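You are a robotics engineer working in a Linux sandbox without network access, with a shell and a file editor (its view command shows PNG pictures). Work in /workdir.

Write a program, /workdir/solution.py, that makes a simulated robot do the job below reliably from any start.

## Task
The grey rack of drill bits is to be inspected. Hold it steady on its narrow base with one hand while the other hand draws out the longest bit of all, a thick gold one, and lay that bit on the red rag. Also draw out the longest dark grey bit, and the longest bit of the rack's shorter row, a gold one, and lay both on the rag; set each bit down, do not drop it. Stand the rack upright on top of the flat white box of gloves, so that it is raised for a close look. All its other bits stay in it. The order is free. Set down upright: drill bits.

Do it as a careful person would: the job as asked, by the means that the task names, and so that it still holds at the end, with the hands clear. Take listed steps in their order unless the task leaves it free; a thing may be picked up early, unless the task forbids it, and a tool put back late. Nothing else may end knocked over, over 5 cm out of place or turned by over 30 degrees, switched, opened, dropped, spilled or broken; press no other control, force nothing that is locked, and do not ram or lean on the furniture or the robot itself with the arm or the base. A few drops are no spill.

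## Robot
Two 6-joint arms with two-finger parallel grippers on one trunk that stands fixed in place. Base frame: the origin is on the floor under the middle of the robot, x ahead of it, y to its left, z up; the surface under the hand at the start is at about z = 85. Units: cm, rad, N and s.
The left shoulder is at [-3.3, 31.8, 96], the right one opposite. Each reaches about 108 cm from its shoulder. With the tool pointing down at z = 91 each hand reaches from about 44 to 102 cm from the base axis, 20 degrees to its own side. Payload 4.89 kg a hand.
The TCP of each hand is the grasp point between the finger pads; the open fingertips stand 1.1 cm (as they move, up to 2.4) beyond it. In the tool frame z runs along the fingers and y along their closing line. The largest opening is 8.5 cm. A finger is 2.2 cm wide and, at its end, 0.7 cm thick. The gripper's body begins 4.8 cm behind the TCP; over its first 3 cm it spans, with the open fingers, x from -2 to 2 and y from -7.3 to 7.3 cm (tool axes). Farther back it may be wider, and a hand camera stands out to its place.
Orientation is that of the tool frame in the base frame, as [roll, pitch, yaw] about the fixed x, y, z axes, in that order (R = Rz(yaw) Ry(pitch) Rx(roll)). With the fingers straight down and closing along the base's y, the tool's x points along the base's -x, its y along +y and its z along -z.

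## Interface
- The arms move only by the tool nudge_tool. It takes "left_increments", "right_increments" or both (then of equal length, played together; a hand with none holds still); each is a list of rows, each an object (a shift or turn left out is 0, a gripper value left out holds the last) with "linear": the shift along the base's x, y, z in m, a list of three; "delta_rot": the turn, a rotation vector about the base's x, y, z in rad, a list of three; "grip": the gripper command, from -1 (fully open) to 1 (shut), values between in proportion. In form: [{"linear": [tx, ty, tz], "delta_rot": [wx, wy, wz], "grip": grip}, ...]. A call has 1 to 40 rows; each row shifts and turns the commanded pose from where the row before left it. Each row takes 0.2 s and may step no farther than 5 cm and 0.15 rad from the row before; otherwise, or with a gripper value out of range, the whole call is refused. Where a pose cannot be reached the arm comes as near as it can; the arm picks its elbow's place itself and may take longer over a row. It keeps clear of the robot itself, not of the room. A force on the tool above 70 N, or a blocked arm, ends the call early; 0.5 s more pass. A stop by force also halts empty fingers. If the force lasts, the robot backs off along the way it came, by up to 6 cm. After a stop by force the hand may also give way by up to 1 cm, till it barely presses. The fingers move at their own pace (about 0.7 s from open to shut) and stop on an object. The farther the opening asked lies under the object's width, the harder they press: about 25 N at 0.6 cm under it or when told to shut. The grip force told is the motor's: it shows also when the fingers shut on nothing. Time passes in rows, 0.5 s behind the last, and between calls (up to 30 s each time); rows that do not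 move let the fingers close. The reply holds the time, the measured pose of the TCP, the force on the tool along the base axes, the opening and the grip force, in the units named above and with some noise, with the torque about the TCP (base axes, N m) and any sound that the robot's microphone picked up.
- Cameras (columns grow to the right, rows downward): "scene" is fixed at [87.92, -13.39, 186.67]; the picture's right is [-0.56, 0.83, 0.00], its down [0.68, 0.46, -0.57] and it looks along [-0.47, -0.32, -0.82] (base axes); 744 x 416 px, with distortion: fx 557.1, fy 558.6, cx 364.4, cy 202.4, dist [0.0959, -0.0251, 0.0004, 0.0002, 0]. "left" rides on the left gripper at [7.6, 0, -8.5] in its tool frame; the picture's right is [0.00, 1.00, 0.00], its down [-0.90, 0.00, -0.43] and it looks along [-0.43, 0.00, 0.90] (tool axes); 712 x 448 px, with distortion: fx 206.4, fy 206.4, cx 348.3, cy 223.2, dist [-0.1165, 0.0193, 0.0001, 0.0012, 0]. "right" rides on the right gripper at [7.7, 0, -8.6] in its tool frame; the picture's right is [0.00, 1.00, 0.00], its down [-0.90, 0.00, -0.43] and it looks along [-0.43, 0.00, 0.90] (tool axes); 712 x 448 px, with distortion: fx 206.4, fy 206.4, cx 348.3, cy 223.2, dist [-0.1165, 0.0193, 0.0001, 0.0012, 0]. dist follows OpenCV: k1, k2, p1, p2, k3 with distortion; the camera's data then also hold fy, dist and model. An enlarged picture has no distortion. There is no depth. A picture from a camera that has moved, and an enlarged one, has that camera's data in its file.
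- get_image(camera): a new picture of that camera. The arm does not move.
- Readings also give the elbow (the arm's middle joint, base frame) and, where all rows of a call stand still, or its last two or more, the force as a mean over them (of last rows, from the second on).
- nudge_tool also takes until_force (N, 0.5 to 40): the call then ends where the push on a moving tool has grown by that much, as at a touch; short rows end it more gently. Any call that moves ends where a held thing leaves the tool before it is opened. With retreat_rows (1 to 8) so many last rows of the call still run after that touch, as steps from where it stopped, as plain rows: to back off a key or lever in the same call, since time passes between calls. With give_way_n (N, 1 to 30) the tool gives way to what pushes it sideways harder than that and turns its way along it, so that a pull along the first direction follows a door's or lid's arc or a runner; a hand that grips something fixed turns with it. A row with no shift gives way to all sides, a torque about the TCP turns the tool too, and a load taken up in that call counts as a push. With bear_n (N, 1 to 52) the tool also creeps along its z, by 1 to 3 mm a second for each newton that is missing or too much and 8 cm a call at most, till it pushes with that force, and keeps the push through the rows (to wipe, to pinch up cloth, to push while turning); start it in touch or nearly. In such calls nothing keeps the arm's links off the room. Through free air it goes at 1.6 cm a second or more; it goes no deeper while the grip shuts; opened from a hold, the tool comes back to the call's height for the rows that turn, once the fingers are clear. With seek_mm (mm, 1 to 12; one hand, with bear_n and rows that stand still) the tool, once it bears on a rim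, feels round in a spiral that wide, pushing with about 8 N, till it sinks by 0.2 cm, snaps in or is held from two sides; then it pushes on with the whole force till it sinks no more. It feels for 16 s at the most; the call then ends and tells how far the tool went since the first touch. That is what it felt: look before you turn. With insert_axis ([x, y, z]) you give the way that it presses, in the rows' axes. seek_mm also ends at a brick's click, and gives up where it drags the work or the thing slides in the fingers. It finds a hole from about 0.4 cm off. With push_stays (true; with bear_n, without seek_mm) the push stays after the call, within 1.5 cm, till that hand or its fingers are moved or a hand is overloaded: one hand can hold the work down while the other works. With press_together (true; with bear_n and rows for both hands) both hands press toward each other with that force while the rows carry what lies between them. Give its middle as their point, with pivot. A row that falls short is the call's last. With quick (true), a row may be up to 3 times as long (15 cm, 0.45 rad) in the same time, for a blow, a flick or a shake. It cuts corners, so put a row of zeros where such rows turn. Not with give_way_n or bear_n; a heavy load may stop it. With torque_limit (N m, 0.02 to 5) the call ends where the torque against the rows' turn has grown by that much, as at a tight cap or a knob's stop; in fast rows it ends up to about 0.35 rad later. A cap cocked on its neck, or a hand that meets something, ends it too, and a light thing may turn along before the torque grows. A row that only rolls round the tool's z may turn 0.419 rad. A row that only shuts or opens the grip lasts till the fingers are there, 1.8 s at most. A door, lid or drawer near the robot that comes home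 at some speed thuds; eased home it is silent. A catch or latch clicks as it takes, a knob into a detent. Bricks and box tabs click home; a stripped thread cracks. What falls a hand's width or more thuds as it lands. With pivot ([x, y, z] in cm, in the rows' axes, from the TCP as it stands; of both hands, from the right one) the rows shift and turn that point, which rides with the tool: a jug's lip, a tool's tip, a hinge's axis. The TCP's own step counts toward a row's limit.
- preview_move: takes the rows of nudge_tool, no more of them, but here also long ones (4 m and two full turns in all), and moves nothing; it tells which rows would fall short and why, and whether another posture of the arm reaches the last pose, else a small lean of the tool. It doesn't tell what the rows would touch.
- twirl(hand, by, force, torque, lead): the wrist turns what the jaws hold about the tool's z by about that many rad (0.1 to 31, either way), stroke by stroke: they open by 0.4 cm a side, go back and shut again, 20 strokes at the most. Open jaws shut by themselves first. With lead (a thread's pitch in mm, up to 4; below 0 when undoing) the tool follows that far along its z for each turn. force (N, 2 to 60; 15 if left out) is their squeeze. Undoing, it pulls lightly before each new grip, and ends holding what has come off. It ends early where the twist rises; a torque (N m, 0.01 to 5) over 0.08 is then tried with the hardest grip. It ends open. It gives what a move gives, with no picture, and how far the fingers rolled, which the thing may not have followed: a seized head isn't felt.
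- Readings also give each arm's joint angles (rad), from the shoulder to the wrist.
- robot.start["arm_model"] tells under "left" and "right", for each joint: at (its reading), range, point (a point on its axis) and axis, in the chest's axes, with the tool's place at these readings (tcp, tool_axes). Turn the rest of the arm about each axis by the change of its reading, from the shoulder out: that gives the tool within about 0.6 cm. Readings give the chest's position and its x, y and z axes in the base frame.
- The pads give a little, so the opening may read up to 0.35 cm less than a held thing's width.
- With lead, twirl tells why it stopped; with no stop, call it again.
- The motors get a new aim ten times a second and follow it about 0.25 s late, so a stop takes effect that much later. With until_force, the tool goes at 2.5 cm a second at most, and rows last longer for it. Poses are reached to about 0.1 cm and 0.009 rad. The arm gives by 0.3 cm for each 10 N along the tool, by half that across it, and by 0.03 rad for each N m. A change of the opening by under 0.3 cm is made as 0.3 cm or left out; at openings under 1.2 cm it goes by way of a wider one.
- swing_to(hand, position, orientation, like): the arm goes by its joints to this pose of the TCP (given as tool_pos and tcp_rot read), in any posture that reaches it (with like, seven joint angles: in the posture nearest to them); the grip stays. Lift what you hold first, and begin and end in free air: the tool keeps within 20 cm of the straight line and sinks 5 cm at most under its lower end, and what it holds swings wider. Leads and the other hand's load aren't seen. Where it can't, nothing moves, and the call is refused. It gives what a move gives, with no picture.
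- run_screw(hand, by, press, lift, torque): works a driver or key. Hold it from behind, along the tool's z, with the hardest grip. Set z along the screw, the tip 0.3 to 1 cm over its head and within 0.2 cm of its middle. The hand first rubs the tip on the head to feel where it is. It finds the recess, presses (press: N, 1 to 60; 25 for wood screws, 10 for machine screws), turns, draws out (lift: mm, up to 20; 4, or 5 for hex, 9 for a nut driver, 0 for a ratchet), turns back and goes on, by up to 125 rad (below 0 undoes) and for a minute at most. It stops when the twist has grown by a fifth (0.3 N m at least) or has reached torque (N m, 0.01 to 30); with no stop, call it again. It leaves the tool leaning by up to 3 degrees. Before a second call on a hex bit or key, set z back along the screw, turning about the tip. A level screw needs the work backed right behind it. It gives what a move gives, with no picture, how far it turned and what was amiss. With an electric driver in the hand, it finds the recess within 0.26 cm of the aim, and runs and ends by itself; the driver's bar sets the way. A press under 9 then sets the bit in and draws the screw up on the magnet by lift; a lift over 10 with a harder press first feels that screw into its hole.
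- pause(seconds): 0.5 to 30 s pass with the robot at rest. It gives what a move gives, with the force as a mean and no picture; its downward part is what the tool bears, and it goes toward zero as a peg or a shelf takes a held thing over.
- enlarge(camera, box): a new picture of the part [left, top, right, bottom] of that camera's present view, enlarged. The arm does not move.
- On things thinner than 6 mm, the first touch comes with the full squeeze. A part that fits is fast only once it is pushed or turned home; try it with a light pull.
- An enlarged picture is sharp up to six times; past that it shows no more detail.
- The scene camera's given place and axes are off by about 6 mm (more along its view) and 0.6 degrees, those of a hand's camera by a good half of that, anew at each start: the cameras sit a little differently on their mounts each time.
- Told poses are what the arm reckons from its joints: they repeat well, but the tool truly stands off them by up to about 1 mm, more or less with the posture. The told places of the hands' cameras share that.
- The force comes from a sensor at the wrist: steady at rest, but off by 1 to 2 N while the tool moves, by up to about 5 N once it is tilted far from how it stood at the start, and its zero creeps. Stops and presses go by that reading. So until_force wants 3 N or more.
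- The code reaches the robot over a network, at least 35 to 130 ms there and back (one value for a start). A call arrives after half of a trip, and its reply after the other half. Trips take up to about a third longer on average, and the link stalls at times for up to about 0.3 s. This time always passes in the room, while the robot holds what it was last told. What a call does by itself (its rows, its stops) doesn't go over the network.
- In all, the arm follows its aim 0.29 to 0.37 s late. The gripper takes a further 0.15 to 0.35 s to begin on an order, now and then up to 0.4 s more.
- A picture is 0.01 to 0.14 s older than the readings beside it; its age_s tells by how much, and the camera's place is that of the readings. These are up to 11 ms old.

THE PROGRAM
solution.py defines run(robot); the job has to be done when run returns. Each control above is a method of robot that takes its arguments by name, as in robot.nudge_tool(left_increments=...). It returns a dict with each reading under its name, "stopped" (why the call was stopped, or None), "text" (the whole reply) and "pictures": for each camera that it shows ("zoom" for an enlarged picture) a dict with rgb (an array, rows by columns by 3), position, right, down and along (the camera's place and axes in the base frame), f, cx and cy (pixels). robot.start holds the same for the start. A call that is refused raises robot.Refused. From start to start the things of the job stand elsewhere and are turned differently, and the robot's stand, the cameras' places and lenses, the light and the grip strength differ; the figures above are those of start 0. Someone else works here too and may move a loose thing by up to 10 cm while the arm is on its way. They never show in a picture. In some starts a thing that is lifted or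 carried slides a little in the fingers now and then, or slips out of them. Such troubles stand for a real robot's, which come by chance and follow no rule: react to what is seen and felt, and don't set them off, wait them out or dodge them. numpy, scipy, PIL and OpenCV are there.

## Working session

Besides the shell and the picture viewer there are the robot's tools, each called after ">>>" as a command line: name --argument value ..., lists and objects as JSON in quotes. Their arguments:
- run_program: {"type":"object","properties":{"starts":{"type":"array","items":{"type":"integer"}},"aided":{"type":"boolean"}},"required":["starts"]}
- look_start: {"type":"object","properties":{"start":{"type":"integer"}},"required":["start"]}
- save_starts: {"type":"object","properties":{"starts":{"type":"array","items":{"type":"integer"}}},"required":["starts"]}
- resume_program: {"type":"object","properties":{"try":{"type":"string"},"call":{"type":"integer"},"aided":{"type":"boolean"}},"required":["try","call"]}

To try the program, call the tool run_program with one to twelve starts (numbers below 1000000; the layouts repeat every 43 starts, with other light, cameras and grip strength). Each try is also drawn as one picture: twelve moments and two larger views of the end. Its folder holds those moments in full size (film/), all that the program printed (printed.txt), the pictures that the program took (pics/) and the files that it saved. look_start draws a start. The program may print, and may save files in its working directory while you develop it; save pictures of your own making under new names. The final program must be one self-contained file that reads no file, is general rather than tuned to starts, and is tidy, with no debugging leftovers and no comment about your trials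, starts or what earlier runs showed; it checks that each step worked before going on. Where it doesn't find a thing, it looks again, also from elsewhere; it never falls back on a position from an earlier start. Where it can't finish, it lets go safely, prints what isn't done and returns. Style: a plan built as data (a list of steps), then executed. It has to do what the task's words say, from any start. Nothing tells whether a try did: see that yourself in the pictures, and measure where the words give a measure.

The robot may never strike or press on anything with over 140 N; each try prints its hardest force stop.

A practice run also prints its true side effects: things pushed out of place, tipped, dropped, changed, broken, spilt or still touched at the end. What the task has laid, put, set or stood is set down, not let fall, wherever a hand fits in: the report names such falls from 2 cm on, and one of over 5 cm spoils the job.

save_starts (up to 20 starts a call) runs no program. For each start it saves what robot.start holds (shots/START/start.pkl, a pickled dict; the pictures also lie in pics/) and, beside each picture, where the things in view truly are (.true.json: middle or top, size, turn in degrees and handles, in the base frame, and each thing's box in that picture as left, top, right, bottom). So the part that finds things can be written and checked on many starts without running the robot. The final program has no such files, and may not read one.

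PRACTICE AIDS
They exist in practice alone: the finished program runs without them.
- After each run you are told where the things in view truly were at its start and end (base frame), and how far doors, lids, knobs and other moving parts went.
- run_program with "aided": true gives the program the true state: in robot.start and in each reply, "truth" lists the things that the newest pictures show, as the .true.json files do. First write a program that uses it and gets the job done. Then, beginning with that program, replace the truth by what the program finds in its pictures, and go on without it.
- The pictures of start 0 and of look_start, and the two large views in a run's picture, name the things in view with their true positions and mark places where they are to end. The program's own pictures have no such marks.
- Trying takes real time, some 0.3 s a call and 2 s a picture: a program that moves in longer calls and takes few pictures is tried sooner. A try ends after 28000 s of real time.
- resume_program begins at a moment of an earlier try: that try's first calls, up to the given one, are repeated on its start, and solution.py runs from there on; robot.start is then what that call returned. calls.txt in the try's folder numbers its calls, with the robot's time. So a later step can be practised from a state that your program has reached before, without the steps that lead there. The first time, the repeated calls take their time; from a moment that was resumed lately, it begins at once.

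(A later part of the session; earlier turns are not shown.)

View /workdir/dev/out/z.png

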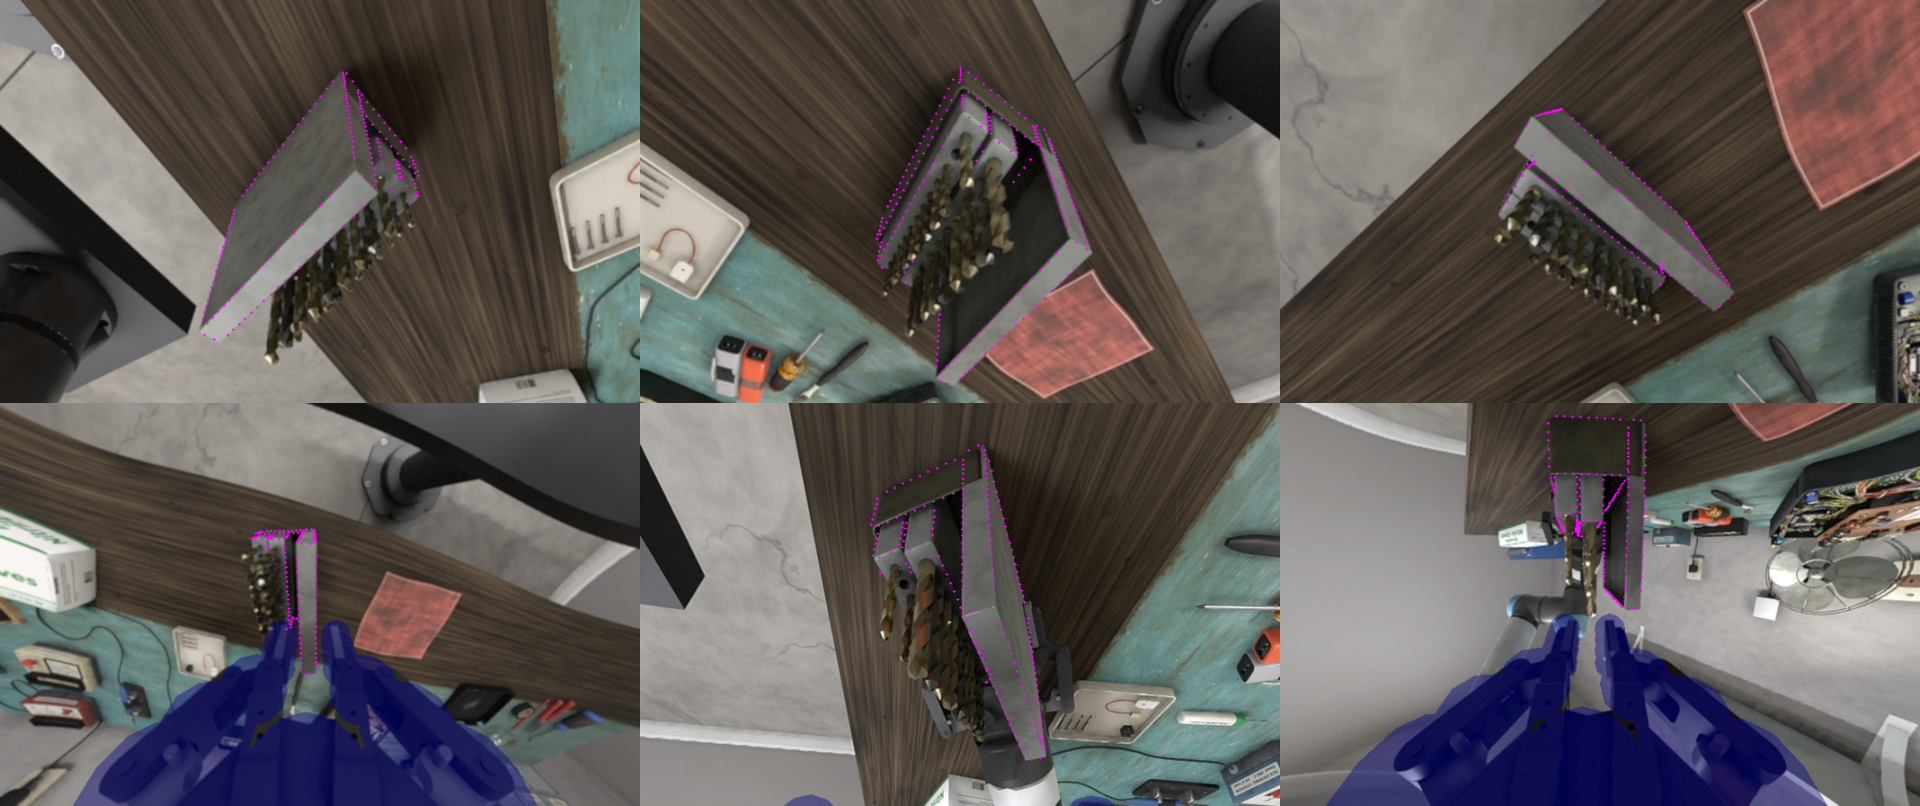

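```bash
cd /workdir/dev; ls -la . ../runs; cat p1_head.py
```

```text
.:
total 92
drwxr-xr-x 3 agent agent  4096 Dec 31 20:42 .
drwxr-xr-x 7 agent agent  4096 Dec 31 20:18 ..
-rw-r--r-- 1 agent agent  2125 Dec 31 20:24 base.py
-rw-r--r-- 1 agent agent  1728 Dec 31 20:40 common.py
-rw-r--r-- 1 agent agent  1161 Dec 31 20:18 e1.py
-rw-r--r-- 1 agent agent  1521 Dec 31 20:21 e2.py
-rw-r--r-- 1 agent agent   573 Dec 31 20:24 e3.py
-rw-r--r-- 1 agent agent  6394 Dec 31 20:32 e4.py
-rw-r--r-- 1 agent agent  1052 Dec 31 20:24 g.py
-rw-r--r-- 1 agent agent  2143 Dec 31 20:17 kin.py
drwxr-xr-x 2 agent agent  4096 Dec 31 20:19 out
-rw-r--r-- 1 agent agent 11256 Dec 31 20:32 p1_head.py
-rw-r--r-- 1 agent agent  9076 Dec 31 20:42 p2_see.py
-rw-r--r-- 1 agent agent  5007 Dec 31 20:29 p3_motion.py
-rw-r--r-- 1 agent agent  1616 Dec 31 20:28 t_plan.py
-rw-r--r-- 1 agent agent  1919 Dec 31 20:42 t_see.py
-rw-r--r-- 1 agent agent  3209 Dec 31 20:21 tri.py

../runs:
total 28
drwxr-xr-x 7 agent agent 4096 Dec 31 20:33 .
drwxr-xr-x 7 agent agent 4096 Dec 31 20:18 ..
drwxr-xr-x 4 agent agent 4096 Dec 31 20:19 004_start0
drwxr-xr-x 4 agent agent 4096 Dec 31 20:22 005_start0
drwxr-xr-x 4 agent agent 4096 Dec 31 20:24 006_start0
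drwxr-xr-x 4 agent agent 4096 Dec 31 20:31 007_start0
drwxr-xr-x 4 agent agent 4096 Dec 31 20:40 008_start0
"""Draw three bits from the drill rack, lay them on the rag, stand the rack on the glove box.

Lengths are in cm and angles in degrees. A tool pose is [x, y, z, azimuth, dip]: the jaws
close on a level line, and the fingers point toward the azimuth, dip below level. Past a dip
of 90 they point back the other way, with the hand's camera underneath.
"""
from collections import namedtuple
from dataclasses import dataclass, replace
from itertools import product

import cv2
import numpy as np
from scipy.optimize import least_squares
from scipy.spatial.transform import Rotation

BENCH = 85.0
HOLDER, DRAWER = "right", "left"

# The rack's frame: origin under its middle, x along the rows from the long bits to the
# short ones, y from the short row toward the lid.
RACK_SIZE = (13.6, 8.2, 17.6)
LID_Y, LID_THICK, LID_TOP = 3.35, 1.5, 16.5
RACK_WEIGHT = 9.5
BOX_SIZE = (21.5, 12.2, 6.6)
RAG_SIZE = (17.0, 17.0, 0.2)

Bit = namedtuple("Bit", "name x y foot top thick grip_z dip lane")
LONGEST = Bit("longest bit", -5.04, -0.49, 3.8, 17.6, 1.0, 15.9, 168.0, 0.0)
DARK = Bit("longest dark grey bit", -3.6, -0.49, 3.8, 17.2, 0.95, 15.7, 168.0, -3.4)
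SHORT_ROW = Bit("longest bit of the short row", -5.2, -2.7, 3.1, 14.1, 0.68, 12.4, 160.0, 3.4)
BITS = (LONGEST, DARK, SHORT_ROW)
HOLE_DEPTH = 4.8
OVERREACH = 0.62

FULL_OPENING = 8.5
CAMERA_PLACE = np.array([7.65, 0.0, -8.55])
CAMERA_TILT = 25.6


class Trouble(Exception):
    """A step did not work out."""


# ---------------------------------------------------------------- geometry

def wrap(angle, period=360.0):
    return (angle + period / 2) % period - period / 2


def heading(angle):
    return np.array([np.cos(np.radians(angle)), np.sin(np.radians(angle)), 0.0])


def turn_z(angle):
    return np.column_stack([heading(angle), heading(angle + 90), [0.0, 0.0, 1.0]])


def tool_axes(pose):
    """The tool's x, y, z as columns, for one pose or an array of them."""
    azimuth, dip = np.radians(pose[..., 3]), np.radians(pose[..., 4])
    ca, sa, cd, sd = np.cos(azimuth), np.sin(azimuth), np.cos(dip), np.sin(dip)
    x = np.stack([ca * sd, sa * sd, cd], -1)
    z = np.stack([ca * cd, sa * cd, -sd], -1)
    return np.stack([x, np.cross(z, x), z], -1)


def shifted(pose, shift):
    return np.r_[pose[:3] + shift, pose[3:]]


def raised(pose, by):
    return shifted(pose, [0.0, 0.0, by])


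def backed(pose, by):
    return shifted(pose, -by * tool_axes(pose)[:, 2])


def fingertip(opening):
    """How far the fingertips stand beyond the TCP at this opening."""
    return np.sqrt(5.75 ** 2 - (opening / 2 - 0.57) ** 2) - 3.33


def sample(waypoints, step=1.5, turn=5.0):
    """Poses along straight lines through the waypoints."""
    poses = [np.array(waypoints[:1])]
    for a, b in zip(waypoints, waypoints[1:]):
        count = int(max(np.linalg.norm(b[:3] - a[:3]) / step, np.abs(b[3:] - a[3:]).max() / turn)) + 1
        poses.append(np.linspace(a, b, count + 1)[1:])
    return np.vstack(poses)


@dataclass(frozen=True)
class Thing:
    """An upright block: the middle of its foot, its turn and its size."""
    x: float
    y: float
    z: float
    yaw: float
    size: tuple

    @property
    def foot(self):
        return np.array([self.x, self.y, self.z])

    def world(self, points):
        return np.asarray(points, float) @ turn_z(self.yaw).T + self.foot

    def local(self, points):
        return (np.asarray(points, float) - self.foot) @ turn_z(self.yaw)

    def distance(self, points):
        half = np.array(self.size) / 2
        beyond = np.abs(self.local(points) - [0, 0, half[2]]) - half
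        return np.linalg.norm(np.maximum(beyond, 0), axis=-1) + np.minimum(beyond.max(-1), 0)

    def outline(self, margin=0.0, count=8):
        """Points round the foot."""
        a, b = self.size[0] / 2 + margin, self.size[1] / 2 + margin
        corners = np.array([[a, b, 0], [-a, b, 0], [-a, -b, 0], [a, -b, 0]])
        sides = np.linspace(corners, np.roll(corners, -1, 0), count, endpoint=False)
        return self.world(sides.reshape(-1, 3))

    def gap(self, other):
        """The level distance between two things."""
        return replace(other, z=self.z - other.size[2] / 2).distance(self.outline()).min()


# ---------------------------------------------------------------- the arms

def hand_spheres(opening):
    """Spheres (x, y, z, radius) in the tool frame that cover the gripper and the wrist."""
    tip, side = fingertip(opening), opening / 2
    spheres = [(0, 0, -6.6, 2.0), (-4.0, 0, -9.9, 2.2), (8.0, 0, -9.6, 2.0), (5.0, 0, -11.3, 1.0)]
    spheres += [(0, 0, z, 3.9) for z in (-12.5, -15.0, -17.5, -20.0, -23.0, -26.0)]
    for s in (-1, 1):
        spheres += [(x, s * (side + 0.6), tip - back, 0.7) for x in (-0.45, 0.45) for back in (0.6, 1.8, 3.0)]
        spheres += [(0, s * (side + 1.6), tip - 5.0, 1.5), (0, s * (side / 2 + 3.7), tip - 7.2, 1.7),
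                    (0, s * 5.6, tip - 9.2, 1.5), (0, s * 2.4, -8.0, 2.0)]
    return np.array(spheres)


class Arm:
    """The posture of one arm, elbow up and wrist unflipped, for given tool poses."""

    def __init__(self, start, hand):
        model = start["arm_model"][hand]
        joints = [0, 1, 3, 4, 5, 6]
        point, axis = np.array(model["point"])[joints], np.array(model["axis"])[joints]
        self.limits = np.array(model["range"])[joints]
        self.mirror = np.array([1.0, 1.0 if hand == "right" else -1.0, 1.0])
        self.base = (point[0] + start["chest position"]) * self.mirror
        across = axis[1] * self.mirror[1]
        self.offsets = (point[1:5] - point[0]) @ across
        self.upper, self.fore = np.linalg.norm(np.cross(np.diff(point[1:4], axis=0), across), axis=1)
        self.link = abs((point[5] - point[4]) @ axis[4])
        self.tool = abs((np.array(model["tcp"]) - point[4]) @ axis[5])

    def solve(self, poses):
        """Each pose's distance from the joints' limits (rad; negative if out of reach), and the links' spheres."""
        axes = tool_axes(poses)
        x, z = axes[..., 0] * self.mirror, axes[..., 2] * self.mirror
        up = np.array([0.0, 0.0, 1.0])
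        wrist = poses[:, :3] * self.mirror - self.tool * z - self.base
        radius = np.hypot(wrist[:, 0], wrist[:, 1])
        pan = np.arctan2(wrist[:, 1], wrist[:, 0]) - np.arcsin(np.minimum(self.offsets[3] / radius, 1))
        out = np.stack([np.cos(pan), np.sin(pan), 0 * pan], -1)
        across = np.cross(up, out)
        link = np.cross(z, across)
        link /= np.linalg.norm(link, axis=1, keepdims=True)
        bend = wrist - self.link * link
        ahead, above = (bend * out).sum(1), bend[:, 2]
        cosine = (ahead ** 2 + above ** 2 - self.upper ** 2 - self.fore ** 2) / (2 * self.upper * self.fore)
        elbow = np.arccos(np.clip(cosine, -1, 1))
        lift = np.arctan2(ahead, above) - np.arctan2(self.fore * np.sin(elbow), self.upper + self.fore * np.cos(elbow))
        pitch = lift + elbow + np.arctan2(link[:, 2], (link * out).sum(1))
        side = np.arccos((z * across).sum(1))
        roll = np.arctan2((np.cross(x, link) * z).sum(1), -(link * x).sum(1))
        level_roll = pan + np.radians(180 - poses[:, 3]) * self.mirror[1]
        roll = level_roll + wrap(roll - level_roll, 2 * np.pi)
        angles = np.stack([pan, lift, elbow, pitch, side, roll], -1)
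        slack = np.minimum(angles - self.limits[:, 0], self.limits[:, 1] - angles).min(1)
        slack = np.minimum.reduce([slack, np.sin(side) - 0.3, elbow - 0.3, (radius - self.offsets[3] - 6) / 20])

        joint = self.upper * (np.sin(lift)[:, None] * out + np.cos(lift)[:, None] * up)
        shoulder, inner = self.offsets[0] * across, self.offsets[1] * across
        end = bend + (self.offsets[2] - self.offsets[3]) * across
        parts = [(0 * joint - 10 * up, 0 * joint, 2, 7.5), (shoulder, joint + shoulder, 6, 6.5),
                 (joint + inner, end, 8, 5.0), (end, bend, 3, 4.8), (bend - 2 * link, wrist, 3, 4.3)]
        centres = np.concatenate([np.linspace(a, b, count, axis=1) for a, b, count, _ in parts], 1)
        radii = np.concatenate([[size] * count for _, _, count, size in parts])
        return slack, (centres + self.base) * self.mirror, radii, angles

    def body(self, poses, opening, load=None):
        """Slack, sphere centres and radii of the arm, the hand and what it holds."""
        slack, centres, radii, _ = self.solve(poses)
        hand = hand_spheres(opening) if load is None else np.vstack([hand_spheres(opening), load])
        placed = poses[:, None, :3] + np.einsum("nij,kj->nki", tool_axes(poses), hand[:, :3])
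        return slack, np.concatenate([centres, placed], 1), np.r_[radii, hand[:, 3]]

    def clearance(self, poses, opening, things=(), other=None, load=None):
        """Each pose's least distance from the bench, the things, the other arm and its own shoulder."""
        slack, centres, radii = self.body(poses, opening, load)
        links = (centres[:, 8:22, 2] - BENCH - radii[8:22]).min(1) - 1.2
        hand = (centres[:, 22:, 2] - BENCH - radii[22:]).min(1)
        gaps = [links, np.where(hand < -0.8, hand, 99.0),
                sphere_gap(centres[:, 19:], radii[19:], centres[:, :8], radii[:8])]
        gaps += [(thing.distance(centres) - radii).min(1) for thing in things]
        if other is not None:
            gaps.append(sphere_gap(centres, radii, *other))
        return np.where(slack > 0.08, np.min(gaps, 0), -99.0)


def sphere_gap(centres, radii, others, other_radii):
    apart = np.linalg.norm(centres[:, :, None] - others[:, None], axis=-1)
    return (apart - radii[:, None] - other_radii).min((1, 2))


# ---------------------------------------------------------------- where the hands go

def lid_pose(rack, azimuth):
    """Pinching the lid from above, over the rack's middle."""
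    return np.r_[rack.world([-0.4, LID_Y, LID_TOP - 0.7]), azimuth, 90.0]


def base_pose(rack):
    """Clamping the base at the end with the short bits."""
    return np.r_[rack.world([5.0, 0.0, 3.2]), (rack.yaw + 180) % 360, 33.0]


def block_pose(rack):
    """Just above the base, where the rack is narrower and the jaws have room to centre it."""
    return np.r_[rack.world([5.0, 0.25, 6.8]), base_pose(rack)[3:]]


def bit_pose(rack, bit):
    """Holding a bit near its point with the fingertips, from the end of its row."""
    pose = np.r_[rack.world([bit.x, bit.y, bit.grip_z]), (rack.yaw + 186) % 360, bit.dip]
    return backed(pose, fingertip(bit.thick) - OVERREACH)


def lay_pose(rag, bit, azimuth):
    """Holding that bit level on its own lane of the rag, shank toward the azimuth."""
    middle = rag.foot + bit.lane * heading(azimuth - 90) + [0, 0, RAG_SIZE[2] + 0.8]
    held = middle - (bit.grip_z - (bit.foot + bit.top) / 2) * heading(azimuth)
    return backed(np.r_[held, azimuth, bit.dip - 90], fingertip(bit.thick) - OVERREACH)


def view_pose(target, azimuth, slope, distance):
    """The camera looks at the target from that azimuth, slope below level, with the fingers out of the way."""
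    pose = np.array([0.0, 0.0, 0.0, azimuth, 180 - slope - (CAMERA_TILT - 20)])
    camera = target + distance * (np.cos(np.radians(slope)) * heading(azimuth) + [0, 0, np.sin(np.radians(slope))])
    return shifted(pose, camera - tool_axes(pose) @ CAMERA_PLACE)
```

```bash
cd /workdir/dev; cat p2_see.py; cat p3_motion.py
```

```text
# ---------------------------------------------------------------- seeing

class Shot:
    """A picture from a hand's camera, with the hand's pose at the time."""

    def __init__(self, picture, position, axes, opening):
        self.picture, self.position, self.axes, self.opening = picture, position, axes, opening
        self.origin = np.array(picture["position"])
        self.frame = np.column_stack([picture["right"], picture["down"], picture["along"]])
        self.rgb = cv2.GaussianBlur(picture["rgb"].astype(np.float32), (0, 0), 0.8)
        red, green, blue = np.log(cv2.GaussianBlur(self.rgb, (0, 0), 0.8) + 2).transpose(2, 0, 1)
        self.tone = np.dstack([red - green, blue - green, green])

    def pixels(self, points, mount):
        """Where points fall in the picture; mount is the camera's shift and turn off its told place."""
        local = ((points - self.origin) @ self.frame - mount[:3]) @ Rotation.from_rotvec(mount[3:]).as_matrix()
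        depth = np.maximum(local[..., 2], 0.3)
        x, y = np.clip(local[..., 0] / depth, -9, 9), np.clip(local[..., 1] / depth, -9, 9)
        k1, k2, p1, p2, k3 = self.picture.get("dist", np.zeros(5))
        r = x * x + y * y
        gain = 1 + r * (k1 + r * (k2 + r * k3))
        u = x * gain + 2 * p1 * x * y + p2 * (r + 2 * x * x)
        v = y * gain + 2 * p2 * x * y + p1 * (r + 2 * y * y)
        f = self.picture["f"]
        return np.stack([self.picture["cx"] + f * u, self.picture["cy"] + self.picture.get("fy", f) * v], -1)

    def open_view(self, mount):
        """The part of the picture that the hand's own fingers leave free."""
        mask = np.ones(self.rgb.shape[:2], np.uint8)
        angles = np.linspace(0, 2 * np.pi, 12, endpoint=False)
        for *centre, radius in hand_spheres(self.opening):
            if centre[2] > -8.5:
                ray = centre - CAMERA_PLACE
                u = np.cross(ray, [0, 1, 0])
                v = np.cross(ray, u)
                ring = np.outer(np.cos(angles), u / np.linalg.norm(u)) + np.outer(np.sin(angles), v / np.linalg.norm(v))
                outline = self.pixels(self.position + (centre + (radius + 0.35) * ring) @ self.axes.T, mount)
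                cv2.fillConvexPoly(mask, cv2.convexHull(np.clip(outline, -5000, 5000).astype(np.int32)), 0)
        return mask.astype(np.float32)


def lookup(image, pixels):
    """The image's values at the pixels; zero outside it."""
    flat = pixels.reshape(-1, 2).astype(np.float32)
    padded = np.resize(flat, (len(flat) // 1024 + 1, 1024, 2))
    values = cv2.remap(image, padded, None, cv2.INTER_LINEAR)
    return values.reshape((-1,) + image.shape[2:])[:len(flat)].reshape(pixels.shape[:-1] + image.shape[2:])


class Shape:
    """Points along the edges of a few boxes, each given as (low corner, high corner)."""

    def __init__(self, boxes, screens=(), spacing=0.7):
        self.solids = np.array(list(boxes) + list(screens), float)
        points, tangents, normals, owners = [], [], [], []
        for index, (low, high) in enumerate(self.solids[:len(boxes)]):
            for axis, sa, sb in product(range(3), (-1, 1), (-1, 1)):
                along, a, b = np.roll(np.eye(3), -axis, 0)
                length = high[axis] - low[axis]
                count = max(int(length / spacing), 1)
                middle = (low + high) / 2 + (sa * a + sb * b) * (high - low) / 2
                for share in (np.arange(count) + 0.5) / count - 0.5:
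                    points.append(middle + share * 0.9 * length * along)
                    tangents.append(along)
                    normals.append([sa * a, sb * b])
                    owners.append(index)
        self.points, self.tangents = np.array(points), np.array(tangents)
        self.normals, self.owners = np.array(normals), np.array(owners)

    def visible(self, eye):
        """Which edge points an eye, given in the shape's frame, can see."""
        rays = eye - self.points
        facing = np.einsum("nij,nj->ni", self.normals, rays).max(1) > 0
        bounds = (self.solids[:, :, None] - self.points) / np.where(np.abs(rays) < 1e-6, 1e-6, rays)
        enter, leave = bounds.min(1).max(-1), bounds.max(1).min(-1)
        hidden = (leave > np.maximum(enter, 0.003)) & (np.arange(len(self.solids))[:, None] != self.owners)
        return facing & ~hidden.any(0)


RACK_SHAPE = Shape(
    [((-6.8, 2.6, 0.0), (6.8, 4.1, 16.5)), ((-6.65, -4.05, 0.0), (6.65, 2.6, 4.7)),
     ((-6.3, -3.65, 3.0), (6.3, -1.75, 7.9)), ((-6.3, -1.5, 3.0), (6.3, 0.5, 8.4))],
    screens=[((-5.6, -1.0, 8.5), (0.9, 0.0, 16.9)), ((0.9, -0.9, 8.5), (5.7, -0.1, 15.5)),
             ((-5.6, -3.05, 8.0), (0.4, -2.35, 13.6)), ((0.4, -2.95, 8.0), (5.9, -2.45, 12.3))])
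BOX_SHAPE = Shape([((-10.7, -6.05, 0.0), (10.7, 6.05, 6.6))], spacing=1.0)


def pad_shape(opening):
    tip, side = fingertip(opening), opening / 2
    pads = [((-1.1, side, tip - 3.5), (1.1, side + 0.7, tip)), ((-1.1, -side - 0.7, tip - 3.5), (1.1, -side, tip))]
    return Shape(pads, spacing=0.25)


def find_edges(shot, mount, points, tangents, reach):
    """The picture's edge nearest to each model point, within reach cm: its pixel, its normal and its strength."""
    pixels = shot.pixels(points, mount)
    along = shot.pixels(points + 0.05 * tangents, mount) - pixels
    along /= np.linalg.norm(along, axis=1, keepdims=True) + 1e-9
    normals = along[:, ::-1] * [1, -1]
    radius = np.maximum(reach * shot.picture["f"] / np.linalg.norm(points - shot.origin, axis=1), 2.0)
    offsets = np.arange(-np.ceil(radius.max(initial=2)) - 2, np.ceil(radius.max(initial=2)) + 3)
    grid = (pixels[:, None, None] + offsets[:, None, None] * normals[:, None, None]
            + np.arange(-3, 4, 1.5)[:, None] * along[:, None, None])
    profile = lookup(shot.rgb, grid).mean(2)
    change = profile[:, 2:] - profile[:, :-2]
    tint = change - change.mean(-1, keepdims=True)
    slope = np.sqrt(change.mean(-1) ** 2 + 4 * (tint ** 2).sum(-1))
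    inner, places = slope[:, 1:-1], offsets[2:-2]
    peaks = (inner >= slope[:, :-2]) & (inner > slope[:, 2:]) & (np.abs(places) <= radius[:, None] + 0.5)
    best = np.argmax(peaks * np.sqrt(inner) * np.exp(-0.5 * (places / radius[:, None]) ** 2), 1)
    rows = np.arange(len(points))
    before, peak, after = slope[rows, best], slope[rows, best + 1], slope[rows, best + 2]
    place = places[best] + 0.5 * (before - after) / np.minimum(before - 2 * peak + after, -1e-6)
    contrast = peaks[rows, best] * peak / (profile[rows, best + 2].mean(-1) + 25)
    return pixels + np.clip(place, -99, 99)[:, None] * normals, normals, np.clip((contrast - 0.04) / 0.1, 0, 1)


class Eye:
    """One hand's camera. It learns how it truly sits on its mount from what it has seen."""

    def __init__(self):
        self.mount = np.zeros(6)
        self.sureness = np.diag(1 / np.array([0.35, 0.35, 0.45, 0.006, 0.006, 0.006]))

    def usable(self, shot, points, free):
        return lookup(cv2.erode(free, np.ones((7, 7)), borderValue=0), shot.pixels(points, self.mount)) > 0.9

    def adjust(self, shots, shape, thing, learn=False, reaches=(0.9, 0.6, 0.35, 0.2), spread=(9.0, 9.0, 90.0)):
        """Fits the thing's place and turn to the pictures' edges. Returns it, and how well each picture bears it out."""
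        values = np.r_[thing.x, thing.y, thing.yaw, self.mount]
        prior, free = values.copy(), [shot.open_view(self.mount) for shot in shots]

        def placed(v):
            return replace(thing, x=v[0], y=v[1], yaw=v[2])

        def misses(v, match):
            shot, points, found, normals, _ = match
            offsets = shot.pixels(placed(v).world(points), v[3:]) - found
            return (offsets * normals).sum(1) / np.maximum(shot.picture["f"] * 0.06 / np.linalg.norm(thing.foot - shot.origin), 0.8)

        def residuals(v):
            edges = [soften(misses(v, match)) * match[-1] * 0.3 for match in matches]
            return np.concatenate(edges + [(v[:3] - prior[:3]) / spread, self.sureness @ (v[3:] - prior[3:])])

        for reach in reaches:
            now, matches = placed(values), []
            for shot, mask in zip(shots, free):
                keep = shape.visible(now.local(shot.origin)) & self.usable(shot, now.world(shape.points), mask)
                tangents = shape.tangents[keep] @ turn_z(now.yaw).T
                matches.append((shot, shape.points[keep], *find_edges(shot, values[3:], now.world(shape.points[keep]), tangents, reach)))
            fit = least_squares(residuals, values, x_scale=[1, 1, 5, 1, 1, 1, 0.03, 0.03, 0.03], max_nfev=12)
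            values = fit.x
        support = [((np.abs(misses(values, match)) < 1.5) * match[-1]).sum() / max(len(match[1]), 25) for match in matches]
        if learn and min(support) > 0.4:
            self.mount = values[3:]
            self.sureness = np.linalg.cholesky(np.linalg.inv(np.linalg.inv(fit.jac.T @ fit.jac)[3:, 3:])).T
        return placed(values), support


def soften(miss):
    """A residual that stops growing for stray edges."""
    return np.sign(miss) * np.sqrt(2 * np.log1p(miss ** 2 / 2))


# ---------------------------------------------------------------- moving

class Rig:
    """The two arms: their latest readings, straight moves, and moves round obstacles."""

    def __init__(self, robot):
        self.robot = robot
        self.reading = robot.start
        self.arms = {hand: Arm(robot.start, hand) for hand in (HOLDER, DRAWER)}
        self.load = {HOLDER: None, DRAWER: None}

    def position(self, hand):
        return np.array(self.reading[hand + "_tool_pos"])

    def axes(self, hand):
        return Rotation.from_euler("xyz", self.reading[hand + "_tcp_rot"]).as_matrix()

    def opening(self, hand):
        return self.reading[hand + "_grip_width"]

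    def pose(self, hand):
        axes, angles = self.axes(hand), self.reading[hand + "_joint angles"]
        rough = 180 + np.degrees(angles[0] - angles[6]) * self.arms[hand].mirror[1]
        azimuth = rough + wrap(np.degrees(np.arctan2(axes[0, 1], -axes[1, 1])) - rough)
        return np.r_[self.position(hand), azimuth, 90 + np.degrees(np.arctan2(-axes[2, 0], -axes[2, 2]))]

    def force(self, hand):
        self.reading = self.robot.pause(seconds=0.6)
        return np.array(self.reading[hand + "_force"])

    def send(self, hand, rows, **options):
        """Plays the rows; returns why they were cut short, if they were."""
        for first in range(0, len(rows), 40):
            self.reading = self.robot.nudge_tool(**{hand + "_increments": rows[first:first + 40]}, **options)
            if self.reading["stopped"]:
                return self.reading["stopped"]
        return None

    def rows_to(self, hand, goal, step, turn):
        """Rows along the straight line to the goal that start and end gently."""
        start = self.pose(hand)
        span = max(np.linalg.norm(goal[:3] - start[:3]) / step, np.linalg.norm(goal[3:] - start[3:]) / turn)
        count = int(np.ceil(span)) + (2 if span > 1 else 0) or 1
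        pace = np.minimum(np.minimum(np.arange(1, count + 1), np.arange(count, 0, -1)), 3.0)
        poses = start + np.outer(np.cumsum(pace) / pace.sum(), goal - start)
        axes = np.concatenate([[self.axes(hand)], tool_axes(poses)])
        turns = Rotation.from_matrix(axes[1:] @ axes[:-1].transpose(0, 2, 1)).as_rotvec()
        shifts = np.diff(np.vstack([start[:3], poses[:, :3]]), axis=0) / 100
        return [{"linear": shift.tolist(), "delta_rot": twist.tolist()} for shift, twist in zip(shifts, turns)]

    def move(self, hand, goal, step=4.0, turn=7.0):
        stopped = self.send(hand, self.rows_to(hand, goal, step, turn) + [{"linear": [0, 0, 0]}])
        if stopped:
            raise Trouble(f"the {hand} hand was stopped: {stopped}")
        miss = self.pose(hand) - goal
        if np.linalg.norm(miss[:3]) > 1.0 or np.abs(miss[3:]).max() > 4:
            raise Trouble(f"the {hand} hand fell short of its aim")

    def feel(self, hand, goal, force, step=0.4):
        """Goes toward the goal till something pushes back; returns why it stopped, if it did."""
        return self.send(hand, self.rows_to(hand, goal, step, 7.0), until_force=force)

    def grip(self, hand, opening):
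        self.send(hand, [{"grip": float(np.clip(1 - 2 * opening / FULL_OPENING, -1, 1))}])

    def spheres(self, hand, pose=None, opening=None):
        pose = self.pose(hand) if pose is None else pose
        return self.arms[hand].body(pose[None], self.opening(hand) if opening is None else opening)[1:]

    def clearance(self, hand, poses, things):
        other = self.spheres(DRAWER if hand == HOLDER else HOLDER)
        return self.arms[hand].clearance(poses, self.opening(hand), things, other, self.load[hand])

    def route(self, hand, goal, things):
        """The simplest way to the goal that keeps clear of everything, or None."""
        start = self.pose(hand)
        wanted = min(2.0, self.clearance(hand, np.array([start, goal]), things).min() - 0.3)
        if self.clearance(hand, goal[None], things)[0] < 0.2:
            return None
        ways = [[start, goal]]
        for height in BENCH + np.array([12.0, 18.0, 24.0, 30.0, 38.0]):
            a, b = raised(start, max(height - start[2], 0)), raised(goal, max(height - goal[2], 0))
            ways += [[start, a, b, goal], [start, a, np.r_[a[:3], b[3:]], b, goal], [start, a, np.r_[b[:3], a[3:]], b, goal],
                     [start, a, np.r_[a[:4], 90.0], np.r_[b[:4], 90.0], b, goal]]
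        gaps = []
        for way in ways:
            gaps.append(self.clearance(hand, sample(way), things).min())
            if gaps[-1] >= wanted:
                return way
        return ways[int(np.argmax(gaps))] if max(gaps) > 0.5 else None

    def travel(self, hand, goal, things, step=4.0, turn=7.0):
        way = self.route(hand, goal, things)
        if way is None:
            raise Trouble(f"no clear way for the {hand} hand")
        for previous, waypoint in zip(way, way[1:]):
            if np.abs(waypoint - previous).max() > 0.02:
                self.move(hand, waypoint, step, turn)
```

```bash
cd /workdir/dev; cat e4.py; cat t_see.py; cat common.py
```

```text
import json
def rack_load(rack,pose):
    pts=rack.world([[x,y,z] for x in(-5,-1.7,1.7,5) for y in(-2.3,2.3) for z in(1.8,5.5,9)])
    return np.c_[(pts-pose[:3])@tool_axes(pose),np.full(len(pts),2.0)]
def bit_load(bit):
    pose=bit_pose(Thing(0,0,0,0,RACK_SIZE),bit)
    pts=np.linspace([bit.x,bit.y,bit.foot+.5],[bit.x,bit.y,bit.top-.5],10)
    return np.c_[(pts-pose[:3])@tool_axes(pose),np.full(10,0.6)]
def run(robot):
    g=Rig(robot); H,D=HOLDER,DRAWER; log=[]; out=open('log.txt','w')
    np.set_printoptions(precision=2,suppress=True,linewidth=170)
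    def say(*a): print(round(g.reading['t'],1),*a,file=out,flush=True)
    mv=g.move
    def move(h,goal,step=4.0,turn=7.0):
        try: mv(h,goal,step,turn)
        finally: say('  move',h,goal,'err',g.pose(h)-goal,'F',g.reading[h+'_force'],'T',g.reading[h+'_wrist_torque'],g.opening(h),g.reading['stopped'])
    g.move=move
    T={}
    def note(r):
        for t in r['truth']: T[t['name']]=t
    note(robot.start)
    def shot(h,target=None,tag=''):
        if target is None: r=robot.get_image(camera=h); p=r['pictures'][h]
        else:
            ax=g.axes(h);c=robot.start['pictures'][h];t=np.radians(CAMERA_TILT)
            d=(target-g.position(h))@ax-CAMERA_PLACE; z=d@[-np.sin(t),0,np.cos(t)]
            u=c['cx']+c['f']*d[1]/z;v=c['cy']+c['f']*(d@[-np.cos(t),0,-np.sin(t)])/z;hh=min(v,c['f']*12/z)
            r=robot.enlarge(camera=h,box=[int(u-1.59*hh),int(v-hh),int(u+1.59*hh),int(v+hh)]);p=r['pictures']['zoom']
        note(r)
        if h!='scene': log.append(dict(tag=tag,hand=h,pos=p['position'].tolist(),tool=g.position(h).tolist(),axes=g.axes(h).tolist(),opening=g.opening(h),truth=r['truth'])); json.dump(log,open('log.json','w'))
    def true_rack():
        t=T['drill index'];return Thing(*t['centre'][:2],round(t['foot_top_z'][0],1),t['yaw'],RACK_SIZE)
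    def tell(*names):
        shot('scene')
        for n in names: say('   ',T[n])
    b=T['box of nitrile gloves'];box=Thing(*b['centre'][:2],85,b['yaw'],BOX_SIZE);rag=Thing(*T['shop rag']['centre'][:2],85,0,RAG_SIZE)
    rack=true_rack();clutter=Thing(rag.x+45,0,85,0,(60,300,6))
    g.travel(H,view_pose(np.array([46,-55,85.]),180,90,45),[rack,box]);shot(H,tag='survey')
    g.travel(D,view_pose(np.array([46,-5,85.]),180,90,45),[rack,box]);shot(D,tag='survey')
    best=(-1e9,)
    for yaw,dx,dy in product(range(-105,-20,15),(-4,-2,0,2,4),(-16,-18,-20,-22,-25,-28)):
        s=Thing(rag.x+dx,rag.y+dy,85,yaw,RACK_SIZE);gap=min(s.gap(rag)+1.5,s.gap(box))
        if gap<3:continue
        hp=base_pose(s);o=g.spheres(H,hp,7.8)
        c1=g.arms[H].clearance(sample([backed(hp,7),hp]),8.5,[box,clutter]).min()
        dp=np.array([p for bt in BITS for p in(bit_pose(s,bt),backed(bit_pose(s,bt),6),raised(bit_pose(s,bt),6))])
        c2=g.arms[D].clearance(dp,2,[box,clutter],o).min()
        best=max(best,(min(gap,c1,c2,4)-0.01*abs(yaw+60)-0.02*np.hypot(s.x-rack.x,s.y-rack.y),gap,c1,c2,s),key=lambda a:a[0])
    say(best);spot=best[-1]
    turn=wrap(spot.yaw-rack.yaw)
    az=min((rack.yaw%180+k for k in(-180,0,180,360)),key=lambda a:max(abs(a-145),abs(a+turn-145)))
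    mid=rack.world([0,0,9])
    for a,sl in((60,60),(230,60),(145,75)):
        g.travel(H,view_pose(mid,a,sl,28),[rack,box]);shot(H,mid,'rack')
    lp=lid_pose(rack,az);g.grip(H,2.7)
    g.travel(H,raised(lp,6),[rack,box]);shot(H,tag='hover')
    say(g.feel(H,lp,4),g.pose(H)-lp);g.grip(H,0);say(g.force(H),g.opening(H))
    g.move(H,raised(lp,1.5),0.5);tell('drill index')
    lp2=lid_pose(spot,az+turn)
    g.move(H,raised(lp2,1.5),2,5)
    say(g.feel(H,raised(lp2,-1),7,0.3),g.pose(H)-lp2,g.force(H));g.move(H,raised(g.pose(H),-0.15));tell('drill index')
    g.grip(H,2.7);g.move(H,raised(g.pose(H),6),2);tell('drill index');say(spot)
    rack=true_rack();mid=rack.world([0,0,9]);g.grip(H,9)
    hp=base_pose(rack)
    bp=block_pose(rack)
    g.travel(H,backed(bp,7),[rack,box,clutter]);shot(H,tag='prehold')
    say(g.feel(H,bp,4),g.pose(H)-bp);g.grip(H,0);say('block',g.force(H),g.reading['right_wrist_torque'],g.opening(H));tell('drill index');g.grip(H,9)
    say(g.feel(H,hp,4),g.pose(H)-hp);g.grip(H,0);say(g.force(H),g.reading['right_wrist_torque'],g.opening(H));shot(H,tag='hold');tell('drill index')
    rack=true_rack();things=[rack,box,clutter]
    for a,sl in((160,55),(100,50),(40,55),(0,70),(230,75)):
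        if g.route(D,view_pose(mid,a,sl,26),things) is None: say('no view',a,sl);continue
        g.travel(D,view_pose(mid,a,sl,26),things);shot(D,mid,'rack')
    for bit,name in zip(BITS,('10 mm drill bit','9.5 mm drill bit','6.8 mm drill bit')):
        bp=bit_pose(rack,bit);g.grip(D,bit.thick+1.0)
        g.travel(D,backed(bp,6),things);shot(D,tag='prebit')
        say(g.feel(D,bp,4),g.pose(D)-bp,g.force(D));shot(D,tag='atbit');g.grip(D,0);say('gripped',g.force(D),g.opening(D))
        for k in range(3):
            g.move(D,raised(bp,2*k+2),0.5)
        say(g.force(D));shot(D,tag='drawn');tell(name,'drill index')
        g.move(D,backed(raised(bp,6),6),2)
        g.load[D]=bit_load(bit)
        lay=lay_pose(rag,bit,240)
        g.travel(D,raised(lay,3),things,3,6);shot(D,tag='over');tell(name)
        say(g.feel(D,raised(lay,-1),3,0.25),g.pose(D)-lay,g.force(D));tell(name)
        g.move(D,raised(g.pose(D),0.1));g.grip(D,bit.thick+1.0);g.load[D]=None;tell(name)
        g.move(D,raised(g.pose(D),5),1.5);tell(name)
    g.travel(D,view_pose(rag.foot,180,90,28),things);shot(D,rag.foot,tag='rag')
    g.travel(D,np.array([42,5,118,180,90.]),things)
    g.grip(H,9);g.move(H,backed(hp,7),1.5);tell('drill index');rack=true_rack()
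    turn=wrap(box.yaw-rack.yaw,180)
    az=min((rack.yaw%180+k for k in(-180,0,180,360)),key=lambda a:max(abs(a-145),abs(a+turn-145)))
    g.travel(H,view_pose(box.world([0,0,6.6]),180,90,35),things);shot(H,box.world([0,0,6.6]),tag='box')
    lp=lid_pose(rack,az);g.grip(H,2.7)
    g.travel(H,raised(lp,6),things)
    say(g.feel(H,lp,4),g.pose(H)-lp);g.grip(H,0);say(g.force(H),g.opening(H))
    g.move(H,raised(lp,8.1),1)
    lp2=lid_pose(Thing(box.x,box.y,91.6,rack.yaw+turn,RACK_SIZE),az+turn)
    g.move(H,raised(lp2,1.5),2,5);shot(H,tag='overbox')
    say(g.feel(H,raised(lp2,-1),7,0.3),g.pose(H)-lp2,g.force(H));tell('drill index')
    g.grip(H,2.7);g.move(H,raised(g.pose(H),8),2);tell('drill index')
    mid=true_rack().world([0,0,9]);g.travel(H,view_pose(mid,180,60,30),[true_rack()]);shot(H,mid,'end')
from common import *
import sys,time
exec(open('p1_head.py').read()+open('p2_see.py').read())
np.set_printoptions(precision=2,suppress=True,linewidth=170)
BITXY={'10':(-5.036,-.495),'9.5':(-3.6,-.495),'9':(-2.211,-.495),'8.7':(-.864,-.495),'8.5':(.443,-.495),'8':(1.729,-.495),'7.5':(2.969,-.495),'7.2':(4.164,-.495),'7':(5.322,-.495),'6.8':(-5.198,-2.7),'6.4':(-2.987,-2.7),'6':(-1.917,-2.7),'5.8':(-.869,-2.7),'5.5':(.125,-2.7),'5.2':(1.123,-2.7),'5':(2.073,-2.7),'4.8':(3.038,-2.7),'4.5':(3.944,-2.7),'4.2':(4.841,-2.7),'4':(5.695,-2.7)}
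def true_rack(things):
    T={t['name']:t for t in things}
    if 'drill index' not in T:return None
    r=T['drill index'];A=[(0,0)];B=[r['centre'][:2]];r0=Thing(*r['centre'][:2],r['foot_top_z'][0],r['yaw'],RACK_SIZE)
    for n,t in T.items():
        if 'bit' in n and np.hypot(*(r0.local(t['centre'])[:2]-BITXY[n.split()[0]]))<.3 and t['tilt']<2:A.append(BITXY[n.split()[0]]);B.append(t['centre'][:2])
    A=np.c_[A,np.zeros(len(A))]
    f=least_squares(lambda v:np.r_[(Thing(v[0],v[1],0,v[2],0).world(A)[:,:2]-B).ravel()/.03,(v[2]-r['yaw'])/.3],[r0.x,r0.y,r0.yaw])
    return Thing(f.x[0],f.x[1],r0.z,f.x[2],RACK_SIZE)
def mk(e):return Shot(e['pic'],np.array(e['tool']),np.array(e['axes']),e['opening'])
def start_shot(d,h):return Shot(d['pictures'][h],np.array(d[h+'_tool_pos']),Rotation.from_euler('xyz',d[h+'_tcp_rot']).as_matrix(),d[h+'_grip_width'])
def overlay(shot,mount,shape,thing,k=1):
    im=cv2.resize(shot.picture['rgb'],None,fx=k,fy=k,interpolation=cv2.INTER_CUBIC);m=cv2.resize(shot.open_view(mount),im.shape[1::-1])
    im[m<.5]=im[m<.5]//2+np.array([0,0,50],'u1')
    for p in shot.pixels(thing.world(shape.points[shape.visible(thing.local(shot.origin))]),mount):
        if np.abs(p).max()<3000:cv2.circle(im,tuple(((p+.5)*k-.5).round().astype(int).tolist()),1,(255,0,255),-1)
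    return im
def err(a,b):return np.r_[b.local(a.foot)[:2],wrap(a.yaw-b.yaw)]
import pickle, json, glob, os, numpy as np, cv2
def load(s):
    d=pickle.load(open(f'/workdir/shots/{s}/start.pkl','rb'))
    T={}
    for c in ('scene','left','right'):
        for t in json.load(open(f'/workdir/shots/{s}/pics/000_{c}.true.json'))['things']:
            T.setdefault(t['name'],t)
    return d,T
def starts():
    return sorted(int(os.path.basename(p)) for p in glob.glob('/workdir/shots/*'))
def proj(c,P):
    d=np.asarray(P,float)-c['position'];z=d@c['along'];x=d@c['right']/z;y=d@c['down']/z
    if 'dist' in c:
        k1,k2,p1,p2,k3=c['dist'];r=x*x+y*y;g=1+k1*r+k2*r*r+k3*r**3
        x,y=x*g+2*p1*x*y+p2*(r+2*x*x),y*g+p1*(r+2*y*y)+2*p2*x*y
    return c['cx']+c['f']*x,c['cy']+c.get('fy',c['f'])*y
def run_shots(run):
    """the hand pictures of a run, with what was logged beside them"""
    D=glob.glob(f'/workdir/runs/{run}*')[0]; log=json.load(open(D+'/log.json')); out=[]
    files=[f for f in sorted(glob.glob(D+'/pics/*.png')) if not os.path.basename(f).startswith('000')]
    i=0
    for e in log:
        while i<len(files):
            c=json.load(open(files[i][:-3]+'json')); i+=1
            if np.abs(np.array(c['position'])-e['pos']).max()<0.011:
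                c={k:np.array(v) if isinstance(v,list) else v for k,v in c.items()}
                c['rgb']=cv2.imread(files[i-1])[...,::-1].copy(); out.append(dict(e,pic=c,file=files[i-1])); break
    return out
def montage(ims,cols,path,size=None,gamma=0.75):
    size=size or ims[0].shape[1::-1]
    ims=[cv2.resize((255*(i/255.)**gamma).astype('u1'),size,interpolation=cv2.INTER_AREA) for i in ims]
    ims+=[0*ims[0]]*(-len(ims)%cols)
    cv2.imwrite(path,np.vstack([np.hstack(ims[i:i+cols]) for i in range(0,len(ims),cols)])[...,::-1])
```

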